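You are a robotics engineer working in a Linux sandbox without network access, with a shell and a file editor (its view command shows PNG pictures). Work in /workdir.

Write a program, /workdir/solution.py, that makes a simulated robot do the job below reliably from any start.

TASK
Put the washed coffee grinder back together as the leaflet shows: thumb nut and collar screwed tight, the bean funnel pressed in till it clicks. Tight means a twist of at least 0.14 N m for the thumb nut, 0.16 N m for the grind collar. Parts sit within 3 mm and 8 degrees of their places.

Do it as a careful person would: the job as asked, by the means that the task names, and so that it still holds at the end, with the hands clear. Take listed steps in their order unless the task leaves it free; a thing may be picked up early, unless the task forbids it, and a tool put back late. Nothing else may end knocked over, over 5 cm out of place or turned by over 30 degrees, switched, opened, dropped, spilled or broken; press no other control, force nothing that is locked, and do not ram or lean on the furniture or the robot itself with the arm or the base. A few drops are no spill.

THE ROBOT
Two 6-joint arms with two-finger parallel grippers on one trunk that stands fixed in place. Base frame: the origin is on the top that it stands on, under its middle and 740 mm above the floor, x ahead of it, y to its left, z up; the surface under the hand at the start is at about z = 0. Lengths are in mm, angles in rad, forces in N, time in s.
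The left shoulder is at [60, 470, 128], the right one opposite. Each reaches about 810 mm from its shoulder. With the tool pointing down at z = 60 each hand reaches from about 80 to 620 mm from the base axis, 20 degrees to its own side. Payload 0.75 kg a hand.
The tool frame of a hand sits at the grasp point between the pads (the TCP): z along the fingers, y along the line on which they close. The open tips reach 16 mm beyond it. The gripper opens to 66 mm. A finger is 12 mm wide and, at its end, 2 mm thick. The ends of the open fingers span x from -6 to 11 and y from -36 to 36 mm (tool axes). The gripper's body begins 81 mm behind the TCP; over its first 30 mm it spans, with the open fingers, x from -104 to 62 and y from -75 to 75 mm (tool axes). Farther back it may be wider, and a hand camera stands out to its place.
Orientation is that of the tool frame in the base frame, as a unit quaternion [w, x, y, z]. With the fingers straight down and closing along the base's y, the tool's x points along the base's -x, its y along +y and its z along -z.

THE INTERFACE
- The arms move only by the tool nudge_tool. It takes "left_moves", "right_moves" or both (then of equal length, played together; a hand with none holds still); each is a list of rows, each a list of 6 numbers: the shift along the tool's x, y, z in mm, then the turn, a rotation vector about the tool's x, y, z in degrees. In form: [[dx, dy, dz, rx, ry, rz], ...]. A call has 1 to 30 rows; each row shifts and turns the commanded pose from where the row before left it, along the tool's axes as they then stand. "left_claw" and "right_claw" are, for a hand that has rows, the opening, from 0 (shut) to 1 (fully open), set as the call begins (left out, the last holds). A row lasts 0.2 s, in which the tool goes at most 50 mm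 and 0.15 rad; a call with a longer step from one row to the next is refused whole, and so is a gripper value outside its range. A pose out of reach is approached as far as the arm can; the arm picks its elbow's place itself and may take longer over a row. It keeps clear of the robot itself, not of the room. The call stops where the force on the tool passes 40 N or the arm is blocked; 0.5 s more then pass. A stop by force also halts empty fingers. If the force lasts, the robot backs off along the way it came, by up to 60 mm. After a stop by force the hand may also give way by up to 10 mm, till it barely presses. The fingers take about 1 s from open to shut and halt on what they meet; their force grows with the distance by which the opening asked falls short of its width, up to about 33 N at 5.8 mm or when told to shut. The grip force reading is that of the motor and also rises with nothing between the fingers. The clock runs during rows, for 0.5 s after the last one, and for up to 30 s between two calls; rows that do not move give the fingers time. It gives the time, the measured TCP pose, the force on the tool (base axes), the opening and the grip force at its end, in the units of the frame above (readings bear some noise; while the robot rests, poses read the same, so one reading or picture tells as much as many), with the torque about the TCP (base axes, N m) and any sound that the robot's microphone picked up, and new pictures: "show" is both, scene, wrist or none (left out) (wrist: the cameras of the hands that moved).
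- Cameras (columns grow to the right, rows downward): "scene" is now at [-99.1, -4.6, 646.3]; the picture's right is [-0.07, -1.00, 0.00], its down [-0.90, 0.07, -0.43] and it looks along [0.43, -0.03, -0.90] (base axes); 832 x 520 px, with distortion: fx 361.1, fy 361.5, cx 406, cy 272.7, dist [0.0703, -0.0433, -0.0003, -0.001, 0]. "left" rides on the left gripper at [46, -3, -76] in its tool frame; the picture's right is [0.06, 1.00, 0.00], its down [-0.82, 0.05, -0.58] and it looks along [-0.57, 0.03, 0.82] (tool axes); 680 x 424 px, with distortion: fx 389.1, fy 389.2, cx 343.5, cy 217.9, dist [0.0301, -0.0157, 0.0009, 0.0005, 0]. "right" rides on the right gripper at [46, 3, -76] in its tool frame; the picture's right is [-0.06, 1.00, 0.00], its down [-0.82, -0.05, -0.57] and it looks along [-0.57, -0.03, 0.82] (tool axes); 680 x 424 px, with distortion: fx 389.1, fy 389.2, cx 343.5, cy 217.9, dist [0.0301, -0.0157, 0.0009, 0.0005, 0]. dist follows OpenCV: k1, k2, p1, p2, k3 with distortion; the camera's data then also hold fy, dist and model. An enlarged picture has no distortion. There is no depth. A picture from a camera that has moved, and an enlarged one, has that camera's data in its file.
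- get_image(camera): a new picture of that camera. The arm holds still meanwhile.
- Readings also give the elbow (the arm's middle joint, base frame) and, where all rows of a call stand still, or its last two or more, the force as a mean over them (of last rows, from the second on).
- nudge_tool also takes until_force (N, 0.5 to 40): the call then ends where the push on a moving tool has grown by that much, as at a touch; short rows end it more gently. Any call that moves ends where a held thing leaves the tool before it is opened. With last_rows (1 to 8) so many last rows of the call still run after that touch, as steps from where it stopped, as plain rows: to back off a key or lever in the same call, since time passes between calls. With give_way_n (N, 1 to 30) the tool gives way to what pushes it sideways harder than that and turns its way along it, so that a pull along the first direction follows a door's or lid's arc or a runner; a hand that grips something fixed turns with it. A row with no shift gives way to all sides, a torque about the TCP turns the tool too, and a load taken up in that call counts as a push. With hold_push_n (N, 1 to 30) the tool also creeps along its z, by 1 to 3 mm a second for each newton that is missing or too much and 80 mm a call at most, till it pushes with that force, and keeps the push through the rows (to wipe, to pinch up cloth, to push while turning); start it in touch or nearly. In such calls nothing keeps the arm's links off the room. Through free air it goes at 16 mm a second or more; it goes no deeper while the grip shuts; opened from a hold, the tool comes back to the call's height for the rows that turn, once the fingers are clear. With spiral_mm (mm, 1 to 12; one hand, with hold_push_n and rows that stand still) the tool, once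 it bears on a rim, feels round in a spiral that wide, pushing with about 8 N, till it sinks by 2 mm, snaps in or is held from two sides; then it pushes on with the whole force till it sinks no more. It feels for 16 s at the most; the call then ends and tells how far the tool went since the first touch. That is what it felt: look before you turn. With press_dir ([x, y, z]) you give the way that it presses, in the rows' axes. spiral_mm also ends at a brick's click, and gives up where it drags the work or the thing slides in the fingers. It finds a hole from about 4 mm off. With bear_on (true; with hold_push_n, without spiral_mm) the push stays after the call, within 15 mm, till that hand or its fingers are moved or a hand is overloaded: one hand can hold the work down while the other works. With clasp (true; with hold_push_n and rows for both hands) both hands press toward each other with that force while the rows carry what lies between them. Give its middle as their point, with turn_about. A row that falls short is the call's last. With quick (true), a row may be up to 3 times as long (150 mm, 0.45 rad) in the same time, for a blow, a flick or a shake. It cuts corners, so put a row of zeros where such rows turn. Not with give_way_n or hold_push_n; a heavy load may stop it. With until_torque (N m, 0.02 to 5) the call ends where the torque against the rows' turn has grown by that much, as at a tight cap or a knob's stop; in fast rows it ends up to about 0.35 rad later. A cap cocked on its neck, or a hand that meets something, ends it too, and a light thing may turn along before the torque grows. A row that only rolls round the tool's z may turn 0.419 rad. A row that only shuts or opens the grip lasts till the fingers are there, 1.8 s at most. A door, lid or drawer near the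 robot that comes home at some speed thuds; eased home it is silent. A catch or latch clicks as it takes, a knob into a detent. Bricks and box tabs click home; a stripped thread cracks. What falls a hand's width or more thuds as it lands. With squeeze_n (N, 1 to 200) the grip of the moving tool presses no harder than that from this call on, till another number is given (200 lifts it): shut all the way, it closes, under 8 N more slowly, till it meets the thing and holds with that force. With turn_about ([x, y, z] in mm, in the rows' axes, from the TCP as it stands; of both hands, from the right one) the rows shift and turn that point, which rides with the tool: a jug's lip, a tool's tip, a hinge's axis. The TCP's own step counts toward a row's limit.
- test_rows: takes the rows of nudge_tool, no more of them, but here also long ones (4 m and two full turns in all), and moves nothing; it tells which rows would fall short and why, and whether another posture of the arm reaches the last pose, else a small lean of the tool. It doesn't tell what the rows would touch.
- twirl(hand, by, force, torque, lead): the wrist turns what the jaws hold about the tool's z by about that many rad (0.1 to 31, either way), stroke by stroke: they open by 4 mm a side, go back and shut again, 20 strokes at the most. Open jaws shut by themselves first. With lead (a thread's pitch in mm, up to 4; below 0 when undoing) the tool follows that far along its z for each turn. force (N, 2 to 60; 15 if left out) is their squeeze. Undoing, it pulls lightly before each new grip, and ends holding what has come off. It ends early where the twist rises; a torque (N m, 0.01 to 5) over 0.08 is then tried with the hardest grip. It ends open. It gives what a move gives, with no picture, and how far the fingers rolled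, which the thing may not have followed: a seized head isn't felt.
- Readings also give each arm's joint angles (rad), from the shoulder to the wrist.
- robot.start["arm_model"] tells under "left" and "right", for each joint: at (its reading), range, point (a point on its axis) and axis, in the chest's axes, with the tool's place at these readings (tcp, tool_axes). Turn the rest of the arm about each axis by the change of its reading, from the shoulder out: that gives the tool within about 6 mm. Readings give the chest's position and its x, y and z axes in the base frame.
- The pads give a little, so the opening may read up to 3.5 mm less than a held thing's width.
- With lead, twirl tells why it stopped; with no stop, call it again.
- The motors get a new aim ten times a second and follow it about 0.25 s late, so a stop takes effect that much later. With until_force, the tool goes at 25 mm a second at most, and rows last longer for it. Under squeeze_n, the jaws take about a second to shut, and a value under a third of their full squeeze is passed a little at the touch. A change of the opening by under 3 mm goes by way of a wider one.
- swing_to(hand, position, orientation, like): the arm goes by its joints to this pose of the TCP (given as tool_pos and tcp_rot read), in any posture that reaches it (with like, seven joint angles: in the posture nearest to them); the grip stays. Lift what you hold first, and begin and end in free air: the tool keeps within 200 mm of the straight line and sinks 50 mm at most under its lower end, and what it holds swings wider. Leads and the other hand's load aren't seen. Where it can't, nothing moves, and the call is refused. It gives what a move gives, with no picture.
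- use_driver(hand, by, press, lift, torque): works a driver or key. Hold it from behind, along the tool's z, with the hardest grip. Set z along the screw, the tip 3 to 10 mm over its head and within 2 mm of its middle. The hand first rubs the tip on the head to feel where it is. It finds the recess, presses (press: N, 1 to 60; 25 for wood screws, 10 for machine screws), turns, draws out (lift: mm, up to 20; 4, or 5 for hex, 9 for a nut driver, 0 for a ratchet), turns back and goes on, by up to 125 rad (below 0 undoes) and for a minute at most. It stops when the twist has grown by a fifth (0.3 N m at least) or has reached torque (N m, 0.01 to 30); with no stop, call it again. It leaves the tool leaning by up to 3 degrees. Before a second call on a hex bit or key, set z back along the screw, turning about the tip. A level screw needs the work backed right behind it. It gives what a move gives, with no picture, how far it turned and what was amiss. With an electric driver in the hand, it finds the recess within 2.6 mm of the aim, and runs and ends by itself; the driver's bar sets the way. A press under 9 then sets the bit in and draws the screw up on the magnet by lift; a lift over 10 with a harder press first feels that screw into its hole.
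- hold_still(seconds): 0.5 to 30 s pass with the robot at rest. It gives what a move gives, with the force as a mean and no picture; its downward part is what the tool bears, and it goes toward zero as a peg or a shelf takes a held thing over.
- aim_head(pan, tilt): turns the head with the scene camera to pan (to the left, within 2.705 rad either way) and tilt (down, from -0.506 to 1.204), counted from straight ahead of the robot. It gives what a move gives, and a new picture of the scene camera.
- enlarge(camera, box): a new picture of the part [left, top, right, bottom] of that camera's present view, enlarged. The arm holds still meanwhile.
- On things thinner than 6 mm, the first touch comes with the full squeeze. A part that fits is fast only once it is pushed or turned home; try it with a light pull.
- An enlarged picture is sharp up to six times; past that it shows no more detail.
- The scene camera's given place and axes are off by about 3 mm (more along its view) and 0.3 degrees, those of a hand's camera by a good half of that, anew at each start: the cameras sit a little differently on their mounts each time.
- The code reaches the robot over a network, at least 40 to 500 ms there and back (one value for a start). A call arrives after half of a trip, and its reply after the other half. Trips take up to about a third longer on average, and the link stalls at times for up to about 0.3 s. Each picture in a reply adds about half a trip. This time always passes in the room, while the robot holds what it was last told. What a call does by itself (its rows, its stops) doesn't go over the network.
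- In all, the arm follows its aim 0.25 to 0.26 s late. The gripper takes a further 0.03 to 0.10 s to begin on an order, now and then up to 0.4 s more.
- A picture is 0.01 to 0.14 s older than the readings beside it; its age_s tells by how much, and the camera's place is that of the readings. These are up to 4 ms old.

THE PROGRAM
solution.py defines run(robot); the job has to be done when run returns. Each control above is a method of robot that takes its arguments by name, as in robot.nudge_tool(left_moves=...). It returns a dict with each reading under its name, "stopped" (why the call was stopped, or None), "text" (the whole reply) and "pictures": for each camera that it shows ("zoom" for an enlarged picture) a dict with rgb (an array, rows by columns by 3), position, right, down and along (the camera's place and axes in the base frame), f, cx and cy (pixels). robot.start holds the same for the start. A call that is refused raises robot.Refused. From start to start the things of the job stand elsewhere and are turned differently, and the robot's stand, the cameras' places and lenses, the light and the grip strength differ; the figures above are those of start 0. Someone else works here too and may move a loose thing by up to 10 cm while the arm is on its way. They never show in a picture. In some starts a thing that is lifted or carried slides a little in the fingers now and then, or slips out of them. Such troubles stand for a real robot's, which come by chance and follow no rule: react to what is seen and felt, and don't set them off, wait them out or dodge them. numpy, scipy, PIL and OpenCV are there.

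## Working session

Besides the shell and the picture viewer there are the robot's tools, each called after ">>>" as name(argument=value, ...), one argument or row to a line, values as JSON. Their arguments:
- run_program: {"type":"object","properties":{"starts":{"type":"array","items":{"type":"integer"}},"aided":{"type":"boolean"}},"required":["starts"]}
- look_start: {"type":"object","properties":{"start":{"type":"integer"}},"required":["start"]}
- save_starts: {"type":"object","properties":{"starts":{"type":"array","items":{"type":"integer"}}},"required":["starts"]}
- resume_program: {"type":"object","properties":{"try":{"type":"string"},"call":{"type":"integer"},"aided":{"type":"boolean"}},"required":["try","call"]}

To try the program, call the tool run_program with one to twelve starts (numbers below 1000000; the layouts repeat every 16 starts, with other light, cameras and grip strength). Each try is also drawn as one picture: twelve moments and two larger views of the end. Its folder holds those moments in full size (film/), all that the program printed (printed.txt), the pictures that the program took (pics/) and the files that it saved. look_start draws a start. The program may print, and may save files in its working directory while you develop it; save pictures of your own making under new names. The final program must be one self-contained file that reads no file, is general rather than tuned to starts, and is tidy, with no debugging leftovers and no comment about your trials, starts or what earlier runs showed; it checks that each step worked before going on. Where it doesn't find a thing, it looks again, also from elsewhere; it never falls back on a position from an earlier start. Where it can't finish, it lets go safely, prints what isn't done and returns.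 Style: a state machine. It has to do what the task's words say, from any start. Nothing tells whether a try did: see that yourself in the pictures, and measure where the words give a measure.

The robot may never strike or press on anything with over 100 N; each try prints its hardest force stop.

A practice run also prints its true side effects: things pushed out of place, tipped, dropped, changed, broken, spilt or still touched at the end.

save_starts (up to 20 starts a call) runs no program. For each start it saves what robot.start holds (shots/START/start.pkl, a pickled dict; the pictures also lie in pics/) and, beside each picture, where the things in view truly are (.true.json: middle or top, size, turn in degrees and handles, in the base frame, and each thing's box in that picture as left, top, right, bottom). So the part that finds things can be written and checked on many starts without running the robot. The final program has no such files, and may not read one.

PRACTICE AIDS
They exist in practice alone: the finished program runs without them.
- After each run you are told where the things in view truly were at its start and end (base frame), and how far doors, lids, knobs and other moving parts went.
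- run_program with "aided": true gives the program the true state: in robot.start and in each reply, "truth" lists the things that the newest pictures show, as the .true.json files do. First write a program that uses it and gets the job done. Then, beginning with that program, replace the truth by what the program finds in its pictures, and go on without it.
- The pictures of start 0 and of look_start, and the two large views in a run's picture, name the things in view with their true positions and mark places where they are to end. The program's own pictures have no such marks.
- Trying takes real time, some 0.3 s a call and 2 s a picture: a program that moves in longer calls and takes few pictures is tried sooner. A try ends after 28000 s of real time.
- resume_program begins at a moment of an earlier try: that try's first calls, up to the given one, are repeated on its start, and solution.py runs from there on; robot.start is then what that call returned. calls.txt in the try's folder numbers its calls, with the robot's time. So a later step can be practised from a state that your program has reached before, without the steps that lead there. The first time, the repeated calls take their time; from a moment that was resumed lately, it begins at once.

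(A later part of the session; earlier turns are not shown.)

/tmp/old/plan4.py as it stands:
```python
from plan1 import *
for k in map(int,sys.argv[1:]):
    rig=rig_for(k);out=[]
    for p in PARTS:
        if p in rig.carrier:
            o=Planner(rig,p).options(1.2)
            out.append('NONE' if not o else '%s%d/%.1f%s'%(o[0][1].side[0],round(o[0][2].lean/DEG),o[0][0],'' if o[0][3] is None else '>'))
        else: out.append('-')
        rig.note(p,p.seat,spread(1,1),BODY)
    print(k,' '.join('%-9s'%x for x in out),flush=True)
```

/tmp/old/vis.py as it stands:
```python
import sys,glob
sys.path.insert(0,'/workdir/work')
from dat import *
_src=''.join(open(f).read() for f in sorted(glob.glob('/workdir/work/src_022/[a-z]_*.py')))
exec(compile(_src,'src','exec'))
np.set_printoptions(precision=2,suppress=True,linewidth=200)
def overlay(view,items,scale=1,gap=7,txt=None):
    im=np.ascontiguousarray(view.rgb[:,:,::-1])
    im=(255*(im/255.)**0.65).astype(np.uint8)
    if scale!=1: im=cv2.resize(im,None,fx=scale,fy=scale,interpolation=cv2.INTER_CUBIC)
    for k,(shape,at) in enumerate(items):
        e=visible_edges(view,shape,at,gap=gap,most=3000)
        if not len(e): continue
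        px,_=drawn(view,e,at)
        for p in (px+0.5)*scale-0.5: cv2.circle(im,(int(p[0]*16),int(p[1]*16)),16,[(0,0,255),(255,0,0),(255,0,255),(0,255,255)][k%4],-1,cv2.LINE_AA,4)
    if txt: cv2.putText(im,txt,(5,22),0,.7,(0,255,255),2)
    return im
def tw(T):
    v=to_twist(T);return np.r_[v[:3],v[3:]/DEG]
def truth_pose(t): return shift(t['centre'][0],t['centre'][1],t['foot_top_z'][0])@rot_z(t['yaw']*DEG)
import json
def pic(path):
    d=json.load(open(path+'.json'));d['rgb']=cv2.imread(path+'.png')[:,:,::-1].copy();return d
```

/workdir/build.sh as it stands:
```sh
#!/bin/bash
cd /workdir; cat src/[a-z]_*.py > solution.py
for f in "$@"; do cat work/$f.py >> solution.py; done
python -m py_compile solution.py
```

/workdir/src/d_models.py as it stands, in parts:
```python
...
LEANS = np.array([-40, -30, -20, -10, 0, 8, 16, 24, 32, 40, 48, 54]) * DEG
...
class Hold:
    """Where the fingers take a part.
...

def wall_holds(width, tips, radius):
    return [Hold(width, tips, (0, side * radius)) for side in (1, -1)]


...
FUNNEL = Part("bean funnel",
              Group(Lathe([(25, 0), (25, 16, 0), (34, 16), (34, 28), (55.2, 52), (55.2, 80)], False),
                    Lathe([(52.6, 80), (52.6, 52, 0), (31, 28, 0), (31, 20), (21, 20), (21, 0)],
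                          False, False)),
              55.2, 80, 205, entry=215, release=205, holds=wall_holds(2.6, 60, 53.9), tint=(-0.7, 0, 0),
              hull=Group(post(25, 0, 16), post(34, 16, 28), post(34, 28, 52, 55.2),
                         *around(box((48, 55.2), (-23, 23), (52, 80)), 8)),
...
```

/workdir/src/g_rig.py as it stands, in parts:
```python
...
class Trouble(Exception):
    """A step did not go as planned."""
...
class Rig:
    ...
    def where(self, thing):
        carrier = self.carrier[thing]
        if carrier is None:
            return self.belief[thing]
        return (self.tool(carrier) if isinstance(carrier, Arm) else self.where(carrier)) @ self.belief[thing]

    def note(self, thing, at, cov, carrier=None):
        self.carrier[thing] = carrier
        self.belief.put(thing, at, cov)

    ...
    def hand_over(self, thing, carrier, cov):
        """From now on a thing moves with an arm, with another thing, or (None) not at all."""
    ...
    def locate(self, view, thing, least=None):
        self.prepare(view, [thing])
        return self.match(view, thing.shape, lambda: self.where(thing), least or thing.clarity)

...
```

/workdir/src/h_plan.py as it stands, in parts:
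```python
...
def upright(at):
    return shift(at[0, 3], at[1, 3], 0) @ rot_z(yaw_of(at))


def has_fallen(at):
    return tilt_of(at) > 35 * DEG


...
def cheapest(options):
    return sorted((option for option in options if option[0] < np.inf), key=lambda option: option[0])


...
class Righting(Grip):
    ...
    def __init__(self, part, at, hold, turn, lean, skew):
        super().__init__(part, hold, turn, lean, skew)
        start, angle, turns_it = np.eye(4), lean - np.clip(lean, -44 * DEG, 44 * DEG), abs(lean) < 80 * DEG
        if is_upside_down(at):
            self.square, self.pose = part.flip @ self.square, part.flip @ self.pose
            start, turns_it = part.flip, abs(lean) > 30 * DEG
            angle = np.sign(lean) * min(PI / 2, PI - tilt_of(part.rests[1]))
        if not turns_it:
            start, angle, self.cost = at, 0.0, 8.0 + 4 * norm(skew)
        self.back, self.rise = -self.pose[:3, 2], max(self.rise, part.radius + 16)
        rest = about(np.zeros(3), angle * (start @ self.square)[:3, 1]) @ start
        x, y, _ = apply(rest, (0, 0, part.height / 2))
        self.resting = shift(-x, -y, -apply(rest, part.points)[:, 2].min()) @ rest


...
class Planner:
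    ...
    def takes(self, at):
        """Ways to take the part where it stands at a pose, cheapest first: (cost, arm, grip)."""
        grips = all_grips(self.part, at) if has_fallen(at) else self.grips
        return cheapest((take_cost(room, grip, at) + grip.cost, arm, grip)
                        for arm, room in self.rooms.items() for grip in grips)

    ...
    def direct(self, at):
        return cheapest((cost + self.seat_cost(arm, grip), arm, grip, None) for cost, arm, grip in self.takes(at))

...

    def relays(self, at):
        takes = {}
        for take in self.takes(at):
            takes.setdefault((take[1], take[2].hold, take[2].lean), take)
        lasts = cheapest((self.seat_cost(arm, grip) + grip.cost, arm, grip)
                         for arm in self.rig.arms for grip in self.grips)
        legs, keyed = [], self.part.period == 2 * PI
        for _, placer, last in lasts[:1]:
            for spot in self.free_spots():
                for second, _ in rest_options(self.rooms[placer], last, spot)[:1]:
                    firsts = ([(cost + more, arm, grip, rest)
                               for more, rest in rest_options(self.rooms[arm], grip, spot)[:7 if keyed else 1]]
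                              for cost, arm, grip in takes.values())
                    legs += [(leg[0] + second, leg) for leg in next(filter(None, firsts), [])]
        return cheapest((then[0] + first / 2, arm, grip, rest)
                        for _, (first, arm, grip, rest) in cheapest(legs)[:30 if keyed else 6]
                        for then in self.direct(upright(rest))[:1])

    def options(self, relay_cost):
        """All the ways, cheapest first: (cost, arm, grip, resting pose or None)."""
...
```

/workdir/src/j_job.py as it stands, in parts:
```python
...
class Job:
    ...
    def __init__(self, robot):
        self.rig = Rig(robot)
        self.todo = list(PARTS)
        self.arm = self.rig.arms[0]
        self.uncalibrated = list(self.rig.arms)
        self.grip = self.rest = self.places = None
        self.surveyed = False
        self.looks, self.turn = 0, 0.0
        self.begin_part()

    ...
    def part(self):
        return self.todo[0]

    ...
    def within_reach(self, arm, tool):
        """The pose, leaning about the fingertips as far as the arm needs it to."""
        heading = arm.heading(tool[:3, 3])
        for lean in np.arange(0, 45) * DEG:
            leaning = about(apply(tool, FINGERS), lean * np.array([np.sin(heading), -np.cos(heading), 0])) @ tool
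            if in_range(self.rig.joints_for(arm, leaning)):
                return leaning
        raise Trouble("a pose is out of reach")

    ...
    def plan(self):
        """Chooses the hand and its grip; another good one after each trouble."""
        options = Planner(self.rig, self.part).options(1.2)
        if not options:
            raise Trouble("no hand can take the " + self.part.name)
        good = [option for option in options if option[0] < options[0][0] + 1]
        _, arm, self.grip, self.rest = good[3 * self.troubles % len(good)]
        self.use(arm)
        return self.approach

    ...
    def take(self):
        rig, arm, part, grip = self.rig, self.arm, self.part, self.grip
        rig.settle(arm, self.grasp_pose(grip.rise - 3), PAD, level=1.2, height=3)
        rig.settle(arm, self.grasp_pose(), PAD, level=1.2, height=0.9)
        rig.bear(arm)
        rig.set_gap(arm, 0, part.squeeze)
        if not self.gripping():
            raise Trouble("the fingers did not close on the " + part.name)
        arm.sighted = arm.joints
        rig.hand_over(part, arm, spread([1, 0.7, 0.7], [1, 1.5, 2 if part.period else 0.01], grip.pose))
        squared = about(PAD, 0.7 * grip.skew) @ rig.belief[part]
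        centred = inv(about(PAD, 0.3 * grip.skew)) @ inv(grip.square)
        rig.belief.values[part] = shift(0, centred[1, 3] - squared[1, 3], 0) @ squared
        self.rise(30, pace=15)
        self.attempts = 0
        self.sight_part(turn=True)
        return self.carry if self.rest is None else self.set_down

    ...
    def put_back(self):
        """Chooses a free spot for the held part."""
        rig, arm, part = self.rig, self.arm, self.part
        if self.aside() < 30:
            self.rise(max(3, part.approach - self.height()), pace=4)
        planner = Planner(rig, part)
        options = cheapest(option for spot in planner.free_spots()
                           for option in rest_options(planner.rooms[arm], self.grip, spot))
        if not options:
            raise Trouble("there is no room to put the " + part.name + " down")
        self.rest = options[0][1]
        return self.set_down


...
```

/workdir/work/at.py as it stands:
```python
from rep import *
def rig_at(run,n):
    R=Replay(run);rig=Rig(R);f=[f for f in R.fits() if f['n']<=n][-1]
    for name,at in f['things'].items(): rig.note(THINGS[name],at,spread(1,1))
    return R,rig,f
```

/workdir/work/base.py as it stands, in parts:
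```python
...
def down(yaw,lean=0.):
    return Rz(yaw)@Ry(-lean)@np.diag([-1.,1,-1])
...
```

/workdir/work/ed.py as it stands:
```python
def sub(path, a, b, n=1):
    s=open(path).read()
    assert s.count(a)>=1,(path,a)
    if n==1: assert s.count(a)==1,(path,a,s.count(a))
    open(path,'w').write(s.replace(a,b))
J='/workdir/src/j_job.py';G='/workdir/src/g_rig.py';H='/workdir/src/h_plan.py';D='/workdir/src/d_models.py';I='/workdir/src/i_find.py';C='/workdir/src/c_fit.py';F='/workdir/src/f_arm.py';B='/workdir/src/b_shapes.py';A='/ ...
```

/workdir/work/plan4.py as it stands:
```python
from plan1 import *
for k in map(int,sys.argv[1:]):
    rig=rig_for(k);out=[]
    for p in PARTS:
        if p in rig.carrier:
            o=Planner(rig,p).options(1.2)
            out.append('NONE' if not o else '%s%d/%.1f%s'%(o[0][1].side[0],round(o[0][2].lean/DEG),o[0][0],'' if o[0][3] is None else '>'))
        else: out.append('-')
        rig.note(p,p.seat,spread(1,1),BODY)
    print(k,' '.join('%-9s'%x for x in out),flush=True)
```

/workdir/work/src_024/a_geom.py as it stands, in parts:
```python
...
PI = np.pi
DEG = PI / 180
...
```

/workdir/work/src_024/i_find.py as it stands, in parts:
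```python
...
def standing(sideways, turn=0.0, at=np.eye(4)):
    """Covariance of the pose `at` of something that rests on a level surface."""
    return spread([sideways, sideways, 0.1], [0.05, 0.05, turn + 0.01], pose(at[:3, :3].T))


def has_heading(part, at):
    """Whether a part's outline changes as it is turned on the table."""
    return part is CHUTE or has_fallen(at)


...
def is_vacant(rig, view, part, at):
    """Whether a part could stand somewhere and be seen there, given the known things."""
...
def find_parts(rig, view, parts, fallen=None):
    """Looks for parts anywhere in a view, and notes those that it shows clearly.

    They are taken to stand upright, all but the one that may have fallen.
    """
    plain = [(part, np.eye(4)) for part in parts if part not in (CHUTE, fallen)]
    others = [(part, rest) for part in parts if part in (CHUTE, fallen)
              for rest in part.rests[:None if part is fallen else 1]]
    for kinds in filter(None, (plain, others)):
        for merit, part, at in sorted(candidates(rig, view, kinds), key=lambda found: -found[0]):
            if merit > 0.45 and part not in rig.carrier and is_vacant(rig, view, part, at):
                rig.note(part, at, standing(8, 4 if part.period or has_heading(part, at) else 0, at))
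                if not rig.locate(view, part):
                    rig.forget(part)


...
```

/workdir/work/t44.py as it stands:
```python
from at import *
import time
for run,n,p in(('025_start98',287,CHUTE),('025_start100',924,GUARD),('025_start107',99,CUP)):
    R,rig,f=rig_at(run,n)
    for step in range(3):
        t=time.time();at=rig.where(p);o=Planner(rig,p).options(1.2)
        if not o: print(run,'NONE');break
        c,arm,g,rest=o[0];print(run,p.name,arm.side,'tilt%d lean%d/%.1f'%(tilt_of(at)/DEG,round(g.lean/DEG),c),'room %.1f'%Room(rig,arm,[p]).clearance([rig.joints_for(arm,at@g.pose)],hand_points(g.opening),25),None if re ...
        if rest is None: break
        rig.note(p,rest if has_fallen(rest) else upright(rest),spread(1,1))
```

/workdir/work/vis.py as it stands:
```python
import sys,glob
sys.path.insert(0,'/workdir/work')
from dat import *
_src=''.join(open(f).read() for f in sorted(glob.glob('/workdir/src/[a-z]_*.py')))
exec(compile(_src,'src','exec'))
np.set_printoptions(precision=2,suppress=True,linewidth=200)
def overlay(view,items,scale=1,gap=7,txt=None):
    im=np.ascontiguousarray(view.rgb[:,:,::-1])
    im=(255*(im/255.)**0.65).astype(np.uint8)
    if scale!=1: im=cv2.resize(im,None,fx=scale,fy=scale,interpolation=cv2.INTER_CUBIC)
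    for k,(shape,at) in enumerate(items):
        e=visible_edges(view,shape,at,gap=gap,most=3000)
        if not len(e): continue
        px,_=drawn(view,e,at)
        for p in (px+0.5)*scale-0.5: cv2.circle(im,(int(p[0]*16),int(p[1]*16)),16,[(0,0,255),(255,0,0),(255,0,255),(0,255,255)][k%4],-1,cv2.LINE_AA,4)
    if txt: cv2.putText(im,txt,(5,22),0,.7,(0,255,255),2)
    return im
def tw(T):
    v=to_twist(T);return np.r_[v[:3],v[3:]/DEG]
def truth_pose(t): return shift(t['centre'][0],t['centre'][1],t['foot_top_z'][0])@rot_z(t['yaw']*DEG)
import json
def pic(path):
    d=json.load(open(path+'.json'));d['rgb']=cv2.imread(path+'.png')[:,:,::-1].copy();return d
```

```bash
cd /workdir/work && cat > e1.py <<'E'
from ed import *
sub(H,'''        start, angle, turns_it = np.eye(4), lean - np.clip(lean, -44 * DEG, 44 * DEG), abs(lean) < 80 * DEG
''','''        start, angle, self.turns_it = np.eye(4), lean - np.clip(lean, -44 * DEG, 44 * DEG), abs(lean) < 80 * DEG
''')
sub(H,"start, turns_it = part.flip, abs(lean) > 30 * DEG","start, self.turns_it = part.flip, abs(lean) > 30 * DEG")
sub(H,"if not turns_it:","if not self.turns_it:")
sub(H,'''    def relays(self, at):
''','''    def onward(self, rest):
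        """What it costs to go on from where the part is put down."""
        if has_fallen(rest):
            return min([np.inf] + [cost for cost, _, grip in self.takes(rest) if grip.turns_it])
        return min([np.inf] + [cost for cost, *_ in self.direct(upright(rest))])

    def relays(self, at):
''')
sub(H,'''        legs, keyed = [], self.part.period == 2 * PI
''','''        legs, keyed = [], self.part.period == 2 * PI or has_fallen(at)
''')
sub(H,'''        return cheapest((then[0] + first / 2, arm, grip, rest)
                        for _, (first, arm, grip, rest) in cheapest(legs)[:30 if keyed else 6]
                        for then in self.direct(upright(rest))[:1])
''','''        return cheapest((self.onward(rest) + first / 2, arm, grip, rest)
                        for _, (first, arm, grip, rest) in cheapest(legs)[:30 if keyed else 6])
''')
sub(J,"self.grip = self.rest = self.places = None","self.grip = self.rest = self.origin = self.places = None")
sub(J,'''        arm.sighted = arm.joints
        rig.hand_over(part, arm,''','''        arm.sighted, self.origin = arm.joints, rig.where(part)
        rig.hand_over(part, arm,''')
sub(J,'''        """Chooses a free spot for the held part."""''','''        """Chooses a free spot for the held part, or else the one that it came from."""''')
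sub(J,'''        if not options:
            raise Trouble("there is no room to put the " + part.name + " down")
        self.rest = options[0][1]
''','''        self.rest = options[0][1] if options else self.origin
''')
sub(J,"for lean in np.arange(0, 45) * DEG:","for lean in sorted(np.arange(44, -45, -1) * DEG, key=abs):")
sub(D,'''def wall_holds(width, tips, radius):
    return [Hold(width, tips, (0, side * radius)) for side in (1, -1)]''','''def wall_holds(width, tips, radius, leans=LEANS):
    return [Hold(width, tips, (0, side * radius), leans=leans) for side in (1, -1)]''')
sub(D,'''holds=wall_holds(2.6, 60, 53.9), tint=(-0.7, 0, 0),
''','''holds=wall_holds(2.6, 60, 53.9, LEANS[:-2]), tint=(-0.7, 0, 0),
''')
sub(I,'''            if merit > 0.45 and part not in rig.carrier and is_vacant(rig, view, part, at):
                rig.note(part, at, standing(8, 4 if part.period or has_heading(part, at) else 0, at))
                if not rig.locate(view, part):
''','''            least = 0.37 if part is FUNNEL and has_fallen(at) else 0.45
            if merit > least and part not in rig.carrier and is_vacant(rig, view, part, at):
                rig.note(part, at, standing(8, 4 if part.period or has_heading(part, at) else 0, at))
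                if not rig.locate(view, part, min(least, part.clarity)):
''')
E
python e1.py && cd .. && ./build.sh && cd work && (timeout 550 python t44.py & timeout 550 python plan4.py 0 1 2 3 4 5 6 7 8 9 10 11 12 13 14 15; wait)
```

```text
0 l16/0.4   l-10/0.9  r16/0.4   l24/0.5   l24/0.9   r32/2.1   l24/0.6   l24/0.8   r24/0.8   r40/2.7   r32/1.5  
1 r16/0.4   r24/3.1>  l16/0.3   l16/0.5   l16/0.2   l16/0.4   l16/0.9   l16/0.3   l32/1.0   r8/2.2>   r0/2.0>  
025_start98 NONE
025_start100 finger guard right tilt115 lean120/9.2 room 18.2 (array([ 172., -252.,   29.]), 115) 4s
025_start100 finger guard right tilt115 lean-60/4.7 room 38.6 (array([ 143., -198.,    8.]), 16) 2s
025_start100 finger guard left tilt0 lean40/1.5 room 19.7 None 1s
025_start107 dosing cup right tilt90 lean-120/8.8 room 13.7 (array([160.,  87.,  29.]), 90) 3s
025_start107 dosing cup left tilt90 lean54/3.3 room 16.4 (array([185.,  78.,   5.]), 10) 8s
025_start107 dosing cup left tilt0 lean16/0.4 room 29.1 None 1s
2 l16/0.4   l-10/1.6> l8/0.1    l8/0.1    l8/0.1    l8/0.2    l8/0.1    l8/0.0    l24/0.4   r0/1.8>   r0/1.6>  
3 r16/0.4   l0/0.5    l0/0.0    l0/0.0    l0/0.0    r48/3.4>  l8/0.1    l0/0.1    r24/0.8   r16/1.9>  l24/0.5  
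missing 4 leaflet
4 r16/0.4   l0/0.7    l24/0.5   l24/0.8   l16/0.7   l24/0.8   l24/0.6   l24/0.8   l32/0.8   r0/3.5>   r0/2.4>  
5 r16/0.4   l8/1.0    l8/0.1    l8/0.5    l-10/1.4  l8/0.1    l8/0.1    l8/0.1    l32/0.9   r0/2.0>   r40/1.6  
missing 6 leaflet
6 r16/0.4   r24/1.0   r16/0.3   l0/1.4>   l0/1.4>   l0/1.6>   l40/1.7   l0/1.5>   r24/0.5   r40/2.7   r32/1.2  
missing 7 leaflet
7 r16/0.4   l0/1.4>   l0/1.4>   l0/1.4>   l0/1.4>   r32/1.4   r24/0.4   l0/1.5>   r24/0.5   r32/2.0   r32/1.2  
8 r24/1.0   l24/1.9>  l0/1.4>   r16/0.2   r16/0.2   l0/1.6>   r16/0.5   l0/1.5>   r24/0.5   r32/2.0   r32/1.2  
9 l16/0.4   l8/0.2    l8/0.1    l0/0.3    l16/0.2   l8/0.1    l8/0.0    l8/0.1    r0/1.4>   r0/1.8>   r0/1.6>  
10 l16/0.4   l8/0.3    l16/0.2   l16/0.3   l16/0.3   l16/0.2   l16/0.2   l16/0.2   r40/1.4   l32/1.3   r0/2.0>  
11 r16/0.4   l0/1.4>   l24/0.8   l0/1.4>   r16/0.2   l32/1.1   r32/0.9   l32/1.1   r16/0.2   r24/0.8   r24/0.6  
12 l16/0.4   l0/1.4>   r8/0.1    l0/1.3>   l32/1.1   l0/1.4>   l0/1.4>   l0/1.3>   r16/0.3   r32/1.2   r24/0.8  
13 r16/0.4   r48/3.9>  r16/0.3   l8/1.5>   l16/1.5>  l-10/1.9> l0/1.6>   r32/1.0   r24/0.5   r32/2.0   r32/1.2  
missing 14 leaflet
14 r16/0.4   l0/0.3    l-10/2.1> l24/0.8   l16/0.7   l24/0.7   l24/0.5   l24/0.8   r40/1.9   r0/3.5>   r0/2.4>  
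15 r16/0.4   l8/0.2    l16/0.3   l16/0.3   r16/0.2   l24/1.0   r16/0.7   l16/0.4   r24/0.4   r32/1.3   r32/1.1  
```

```bash
cd /workdir && head -c 1500 runs/024_start84/calls.txt; ls runs/024_start84 runs/024_start84/pics | head -30; cat work/rep.py; cat runs/024_start84/printed.txt; df -h . | tail -1
```

```text
1 3.9 s nudge_tool
2 7.8 s nudge_tool
3 9.0 s aim_head
4 9.3 s enlarge
5 9.5 s enlarge
6 9.8 s enlarge
7 10.1 s enlarge
8 10.4 s enlarge
9 10.7 s enlarge
10 43.1 s nudge_tool
11 44.0 s nudge_tool
12 46.4 s nudge_tool
13 48.5 s nudge_tool
14 49.4 s nudge_tool
15 54.3 s nudge_tool
16 59.0 s nudge_tool
17 59.9 s nudge_tool
18 62.1 s nudge_tool
19 64.0 s nudge_tool
20 64.9 s nudge_tool
21 67.4 s nudge_tool
22 70.3 s nudge_tool
23 71.2 s nudge_tool
24 73.3 s nudge_tool
25 74.2 s nudge_tool
26 75.9 s nudge_tool
27 77.6 s nudge_tool
28 79.1 s nudge_tool
29 80.7 s nudge_tool
30 82.4 s nudge_tool
31 83.3 s nudge_tool
32 84.2 s enlarge
33 92.5 s nudge_tool
34 99.3 s nudge_tool
35 101.2 s nudge_tool
36 102.0 s nudge_tool
37 104.9 s nudge_tool
38 105.8 s nudge_tool
39 108.0 s nudge_tool
40 110.3 s nudge_tool
41 111.8 s nudge_tool
42 113.7 s nudge_tool
43 115.2 s nudge_tool
44 116.3 s nudge_tool
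45 119.0 s nudge_tool
46 119.8 s nudge_tool
47 127.0 s nudge_tool
48 128.2 s nudge_tool
49 132.3 s nudge_tool
50 133.2 s nudge_tool
51 136.8 s nudge_tool
52 137.7 s nudge_tool
53 139.7 s nudge_tool
54 141.4 s nudge_tool
55 142.7 s nudge_tool
56 144.0 s nudge_tool
57 145.3 s nudge_tool
58 146.6 s nudge_tool
59 147.9 s nudge_tool
60 149.6 s nudge_tool
61 150.4 s nudge_tool
62 151.4 s enlarge
63 159.4 s nudge_tool
64 162.9 s nudge_tool
65 163.8 s nudge_tool
66 164.8 s enlarge
67 166.9 s nudge_tool
68 169.2 s nudge_tool
69 170.2 s nudge_tool
70 172.5 s nudge_tool
71 174.1 s nudge_tool
72 176.5 s nudgeruns/024_start84:
calls.txt
film
film.png
log.pkl
pics
printed.txt
solution.py
trace.txt

runs/024_start84/pics:
000_left.json
000_left.png
000_right.json
000_right.png
000_scene.json
000_scene.png
004_scene.json
004_scene.png
005_zoom.json
005_zoom.png
006_zoom.json
006_zoom.png
007_zoom.json
007_zoom.png
008_zoom.json
008_zoom.png
009_zoom.json
009_zoom.png
010_zoom.json
from vis import *
import os
class Replay:
    """Plays back the replies of a run, whatever is asked."""
    class Refused(Exception): pass
    def __init__(s,run):
        s.dir=glob.glob(f'/workdir/runs/{run}')[0];s.full=pickle.load(open(s.dir+'/log.pkl','rb'))
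        s.log=[e for e in s.full if e[0] not in('fit','drive')];s.i=0
        s.files=sorted(glob.glob(s.dir+'/pics/*.png'));s.truth={}
        s.start=s.reply(0)
    def reply(s,i):
        r=dict(s.log[i][2]);r['pictures']={c:dict(p) for c,p in r['pictures'].items()}
        for c,p in r['pictures'].items():
            p['rgb']=s.picture(p['rgb'],c,i)
        for t in r.get('truth',[]): s.truth[t['name']]=t
        return r
    def picture(s,total,cam='',near=0):
        fs=sorted([f for f in s.files if f.endswith(cam+'.png')],key=lambda f:abs(int(os.path.basename(f).split('_')[0])-near))
        for f in fs:
            im=cv2.imread(f)[:,:,::-1]
            if int(im.sum())==total: return im.copy()
        raise KeyError(total)
    def __getattr__(s,name):
        def f(**k):
            s.i+=1
            while s.log[s.i][0]!=name: s.reply(s.i);s.i+=1
            return s.reply(s.i)
        return f
    def fits(s): return [e[1] for e in s.full if e[0]=='fit']
    def view(s,f):
        for name,k,r in s.log[:f['n']+1][::-1]:
            for c,p in (r.get('pictures',{}) if isinstance(r,dict) else {}).items():
                if p['rgb']==f['sum']:
                    v=View({**p,'rgb':s.picture(f['sum'],c,f['n'])});v.pose=f['cam'];v.name=c;return v
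def true_pose(t): return truth_pose(t)@rot_z(PI/2*(t['name'] in('leaflet','grinder body')))
THINGS={t.name:t for t in [BODY,LEAFLET]+PARTS}
The dosing cup is in place.
The grounds chute is in place.
The sweeper wheel is in place.
The cone burr is in place.
The thumb nut withstands 0.41 N m.
The thumb nut is in place.
The ring burr is in place.
The grind collar withstands 0.36 N m.
The grind collar is in place.
The silicone seal is in place.
The bean funnel is in place.
The finger guard is in place.
The funnel lid is in place.
The grinder is put together.
time 1031.2 calls 535
/dev/vda        252G  6.4G   75G   8% /
```

```bash
cd /workdir && cat src/a_geom.py src/b_shapes.py src/e_belief.py
```

```text
"""Puts the washed coffee grinder back together with two arms.

Lengths are in mm and angles in rad.  Poses are 4x4 matrices.  Parts and the
grinder are located by fitting their edges to the pictures; the hands are then
steered by what their own cameras see.
"""
import functools
import itertools
import re

import cv2
import numpy as np
from scipy.spatial.transform import Rotation

# ---------------------------------------------------------------- poses

PI = np.pi
DEG = PI / 180
inv = np.linalg.inv
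norm = np.linalg.norm


def pose(rot=None, pos=(0, 0, 0)):
    out = np.eye(4)
    if rot is not None:
        out[:3, :3] = rot
    out[:3, 3] = pos
    return out


def shift(x, y, z):
    return pose(None, (x, y, z))


def rot_x(a):
    c, s = np.cos(a), np.sin(a)
    return np.array([[1, 0, 0, 0], [0, c, -s, 0], [0, s, c, 0], [0, 0, 0, 1.0]])


def rot_y(a):
    c, s = np.cos(a), np.sin(a)
    return np.array([[c, 0, s, 0], [0, 1, 0, 0], [-s, 0, c, 0], [0, 0, 0, 1.0]])


def rot_z(a):
    c, s = np.cos(a), np.sin(a)
    return np.array([[c, -s, 0, 0], [s, c, 0, 0], [0, 0, 1, 0], [0, 0, 0, 1.0]])


def from_twist(v):
    """Pose from a shift and a rotation vector."""
    return pose(cv2.Rodrigues(np.asarray(v[3:], float))[0], v[:3])


def to_twist(t):
    return np.r_[t[:3, 3], Rotation.from_matrix(t[:3, :3]).as_rotvec()]


def skew(v):
    return np.array([[0, -v[2], v[1]], [v[2], 0, -v[0]], [-v[1], v[0], 0.0]])


def adjoint(t):
    """Carries small twists from the frame t into its parent frame."""
    rot = t[:3, :3]
    return np.block([[rot, skew(t[:3, 3]) @ rot], [np.zeros((3, 3)), rot]])


def apply(t, points):
    return np.asarray(points, float) @ t[:3, :3].T + t[:3, 3]


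def unit(v):
    return v / np.maximum(norm(v, axis=-1, keepdims=True), 1e-9)


def wrap(a, period=2 * PI):
    return (a + period / 2) % period - period / 2


def yaw_of(t):
    return np.arctan2(t[1, 0] - t[0, 1], t[0, 0] + t[1, 1])


def tilt_of(t):
    return np.arccos(np.clip(t[2, 2], -1, 1))


def spread(shifts, turns, about=None):
    """Covariance of a twist from its deviations (mm, degrees) in the frame `about`."""
    cov = np.diag(np.r_[np.broadcast_to(shifts, 3), np.broadcast_to(turns, 3) * DEG] ** 2)
    return cov if about is None else adjoint(about) @ cov @ adjoint(about).T


# ---------------------------------------------------------------- shapes
# Every shape gives points on its edges as seen from an eye, with their
# tangents, and tells which points it hides from that eye.

GRAZE = 0.8


def along(a, b, step):
    a, b = np.asarray(a, float), np.asarray(b, float)
    n = max(1, int(round(norm(b - a) / step)))
    t = (np.arange(n)[:, None] + 0.5) / n
    return np.hstack([a + t * (b - a), np.tile(unit(b - a), (n, 1))])


def stack(blocks):
    return np.vstack(list(blocks) + [np.zeros((0, 6))])


class Lines:
    """Straight edges that hide nothing."""

    def __init__(self, *paths):
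        self.pairs = [pair for path in paths for pair in zip(path, path[1:])]

    def edges(self, eye, step):
        return stack(along(a, b, step) for a, b in self.pairs)

    def hides(self, points, eye):
        return np.zeros(len(points), bool)


class Lathe:
    """Surface of revolution through (radius, height[, 0 if that corner shows no edge])."""

    def __init__(self, profile, solid=True, outline=True):
        self.rings = [p[:2] for p in profile if p[0] > 0 and (len(p) < 3 or p[2])]
        self.rings = list(dict.fromkeys(self.rings))
        self.bands = [(*a[:2], *b[:2]) for a, b in zip(profile, profile[1:])]
        self.solid, self.outline = solid, outline

    def edges(self, eye, step):
        out = []
        for r, z in self.rings:
            n = max(12, int(2 * PI * r / step))
            a = (np.arange(n) + 0.5) * 2 * PI / n
            c, s = np.cos(a), np.sin(a)
            out.append(np.c_[r * c, r * s, 0 * c + z, -s, c, 0 * c])
        reach, toward = np.hypot(eye[0], eye[1]), np.arctan2(eye[1], eye[0])
        for r0, z0, r1, z1 in self.bands if self.outline else ():
            if abs(z1 - z0) < 1.5:
                continue
            at_eye = r0 + (r1 - r0) * (eye[2] - z0) / (z1 - z0)
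            if abs(at_eye) < reach:
                for side in (-1, 1):
                    a = toward + side * np.arccos(at_eye / reach)
                    c, s = np.cos(a), np.sin(a)
                    out.append(along((r0 * c, r0 * s, z0), (r1 * c, r1 * s, z1), step))
        return stack(out)

    def hides(self, points, eye):
        hit = np.zeros(len(points), bool)
        if not self.solid:
            return hit
        (x, y, z), (dx, dy, dz) = points.T, unit(eye - points).T
        far = norm(eye - points, axis=1)
        with np.errstate(all="ignore"):
            for r0, z0, r1, z1 in self.bands:
                if z0 == z1:
                    t = (z0 - z) / dz
                    r = np.hypot(x + t * dx, y + t * dy)
                    hit |= (t > GRAZE) & (t < far) & ((r - r0) * (r - r1) < 0)
                    continue
                k = (r1 - r0) / (z1 - z0)
                r = r0 + k * (z - z0)
                a = dx * dx + dy * dy - (k * dz) ** 2
                b = x * dx + y * dy - k * dz * r
                root = np.sqrt(b * b - a * (x * x + y * y - r * r))
                for t in ((root - b) / a, (-root - b) / a):
                    hit |= (t > GRAZE) & (t < far) & ((z + t * dz - z0) * (z + t * dz - z1) < 0)
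        return hit


class Block:
    """Convex solid between two matching polygons, with rounded edges if `radius` is set."""

    def __init__(self, low, high, radius=0.0, drawn=True):
        low, high = np.asarray(low, float), np.asarray(high, float)
        n, middle = len(low), (low.mean(0) + high.mean(0)) / 2
        faces = [low, high] + [np.array([low[i], low[(i + 1) % n], high[(i + 1) % n], high[i]])
                               for i in range(n)]
        normals = []
        for face in faces:
            normal = unit(np.cross(face, np.roll(face, -1, 0)).sum(0))
            normals.append(normal * np.sign(normal @ (face.mean(0) - middle)))
        self.normals = np.array(normals)
        self.offsets = np.array([v @ face.mean(0) for v, face in zip(normals, faces)])
        self.radius, self.sides = radius, []
        for i in range(n if drawn else 0):
            j = (i + 1) % n
            self.sides += [(low[i], low[j], 0, i + 2), (high[i], high[j], 1, i + 2),
                           (low[j], high[j], i + 2, j + 2)]

    def edges(self, eye, step):
        out = []
        facing = self.normals @ eye > self.offsets
        for a, b, i, j in self.sides:
            if not self.radius:
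                if facing[i] or facing[j]:
                    out.append(along(a, b, step))
            elif facing[i] != facing[j]:
                mean = unit(self.normals[i] + self.normals[j])
                inward = mean * self.radius / (mean @ self.normals[i])
                axis = unit(b - a)
                ray = eye - a + inward
                ray = ray - axis * (ray @ axis)
                side = unit(np.cross(axis, ray))
                sine = min(1.0, self.radius / norm(ray))
                normal = side * np.sign(side @ mean) * np.sqrt(1 - sine ** 2) + unit(ray) * sine
                move = normal * self.radius - inward
                trim = axis * min(self.radius, norm(b - a) / 3)
                out.append(along(a + move + trim, b + move - trim, step))
        return stack(out)

    def hides(self, points, eye):
        rays = eye - points
        slope = rays @ self.normals.T
        depth = self.offsets - 0.42 * self.radius - 0.1 - points @ self.normals.T
        t = depth / np.where(np.abs(slope) < 1e-9, 1e-9, slope)
        enter = np.where(slope < 0, t, 0).max(1).clip(0)
        leave = np.where(slope >= 0, t, 1).min(1).clip(None, 1)
        return leave > enter

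    def distance(self, points):
        return (points @ self.normals.T - self.offsets).max(-1)


def box(xs, ys, zs, radius=0.0, drawn=True):
    corners = [(xs[0], ys[0]), (xs[1], ys[0]), (xs[1], ys[1]), (xs[0], ys[1])]
    return Block(*[[(x, y, z) for x, y in corners] for z in zs], radius, drawn)


def post(radius, low, high, top_radius=None):
    """A twelve-sided stand-in for a cylinder or cone."""
    a = np.arange(12) * PI / 6
    return Block(*[np.c_[1.02 * r * np.cos(a), 1.02 * r * np.sin(a), 0 * a + z]
                   for r, z in ((radius, low), (top_radius or radius, high))], drawn=False)


def square(half, z):
    return [(half, half, z), (-half, half, z), (-half, -half, z), (half, -half, z), (half, half, z)]


class Group:
    """Shapes together, each alone or as (shape, pose)."""

    def __init__(self, *members):
        pairs = [m if isinstance(m, tuple) else (m, np.eye(4)) for m in members]
        self.members = [(shape, t, inv(t)) for shape, t in pairs]

    def edges(self, eye, step):
        out = []
        for shape, t, back in self.members:
            e = shape.edges(apply(back, eye), step)
            out.append(np.hstack([apply(t, e[:, :3]), e[:, 3:] @ t[:3, :3].T]))
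        return stack(out)

    def hides(self, points, eye):
        hit = np.zeros(len(points), bool)
        for shape, _, back in self.members:
            hit |= shape.hides(apply(back, points), apply(back, eye))
        return hit

    def distance(self, points):
        return np.min([shape.distance(apply(back, points)) for shape, _, back in self.members], 0)


class Cover:
    """A shape that only hides things."""

    def __init__(self, shape):
        self.hides = shape.hides

    def edges(self, eye, step):
        return stack([])


# ---------------------------------------------------------------- what is known, and how well

def nudged(value, step):
    return value @ from_twist(step) if value.ndim == 2 else value + step


class Belief:
    """Named estimates (poses, or offsets of six joints) with one common covariance."""

    def __init__(self):
        self.values, self.slots, self.cov = {}, {}, np.zeros((0, 0))
        self.used = set()

    def __getitem__(self, name):
        self.used.add(name)
        return self.values[name]

    def put(self, name, value, cov):
        if name not in self.slots:
            self.slots[name] = slice(len(self.cov), len(self.cov) + 6)
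            self.cov = np.pad(self.cov, (0, 6))
        slot = self.slots[name]
        self.cov[slot] = self.cov[:, slot] = 0
        self.values[name], self.cov[slot, slot] = value, cov

    def loosen(self, name, cov):
        self.cov[self.slots[name], self.slots[name]] += cov

    def slope(self, measure):
        """The pose that `measure` gives, and how it changes with every estimate."""
        self.used = set()
        at = measure()
        back, slope = inv(at), np.zeros((6, len(self.cov)))
        for name in list(self.used):
            kept = self.values[name]
            for k, step in enumerate(np.eye(6) * 1e-4):
                self.values[name] = nudged(kept, step)
                change = (back @ measure()) / 1e-4
                slope[:, self.slots[name].start + k] = change[[0, 1, 2, 2, 0, 1], [3, 3, 3, 1, 2, 0]]
            self.values[name] = kept
        return at, slope

    def scatter(self, measure):
        slope = self.slope(measure)[1]
        return slope @ self.cov @ slope.T

    def derive(self, name, measure, cov):
        """Replaces an estimate by a pose made from others, whose errors it shares."""
        at, slope = self.slope(measure)
        cross, slot = slope @ self.cov, self.slots[name]
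        self.cov[slot], self.cov[:, slot] = cross, cross.T
        self.values[name], self.cov[slot, slot] = at, cross @ slope.T + cov

    def learn(self, measure, found, before, after):
        """Takes in that `measure` was found at a pose, which narrowed `before` to `after`."""
        kept, step = dict(self.values), np.zeros(len(self.cov))
        noise = before - self.scatter(measure)
        for _ in range(3):
            at, slope = self.slope(measure)
            total = slope @ self.cov @ slope.T + noise
            gain = self.cov @ slope.T @ inv(total)
            step = gain @ (to_twist(inv(at) @ found) + slope @ step)
            self.values = {name: nudged(kept[name], step[slot]) for name, slot in self.slots.items()}
        left = inv(inv(total) + inv(after) - inv(before))
        self.cov -= gain @ (total - left) @ gain.T
        self.cov = (self.cov + self.cov.T) / 2
```

```bash
cd /workdir && ./build.sh && cp -r src work/src_026 && python -m pyflakes solution.py 2>&1 | head; tail -3 solution.py
```

```text
python3.13: No module named pyflakes
def run(robot):
    Job(robot).run()
```

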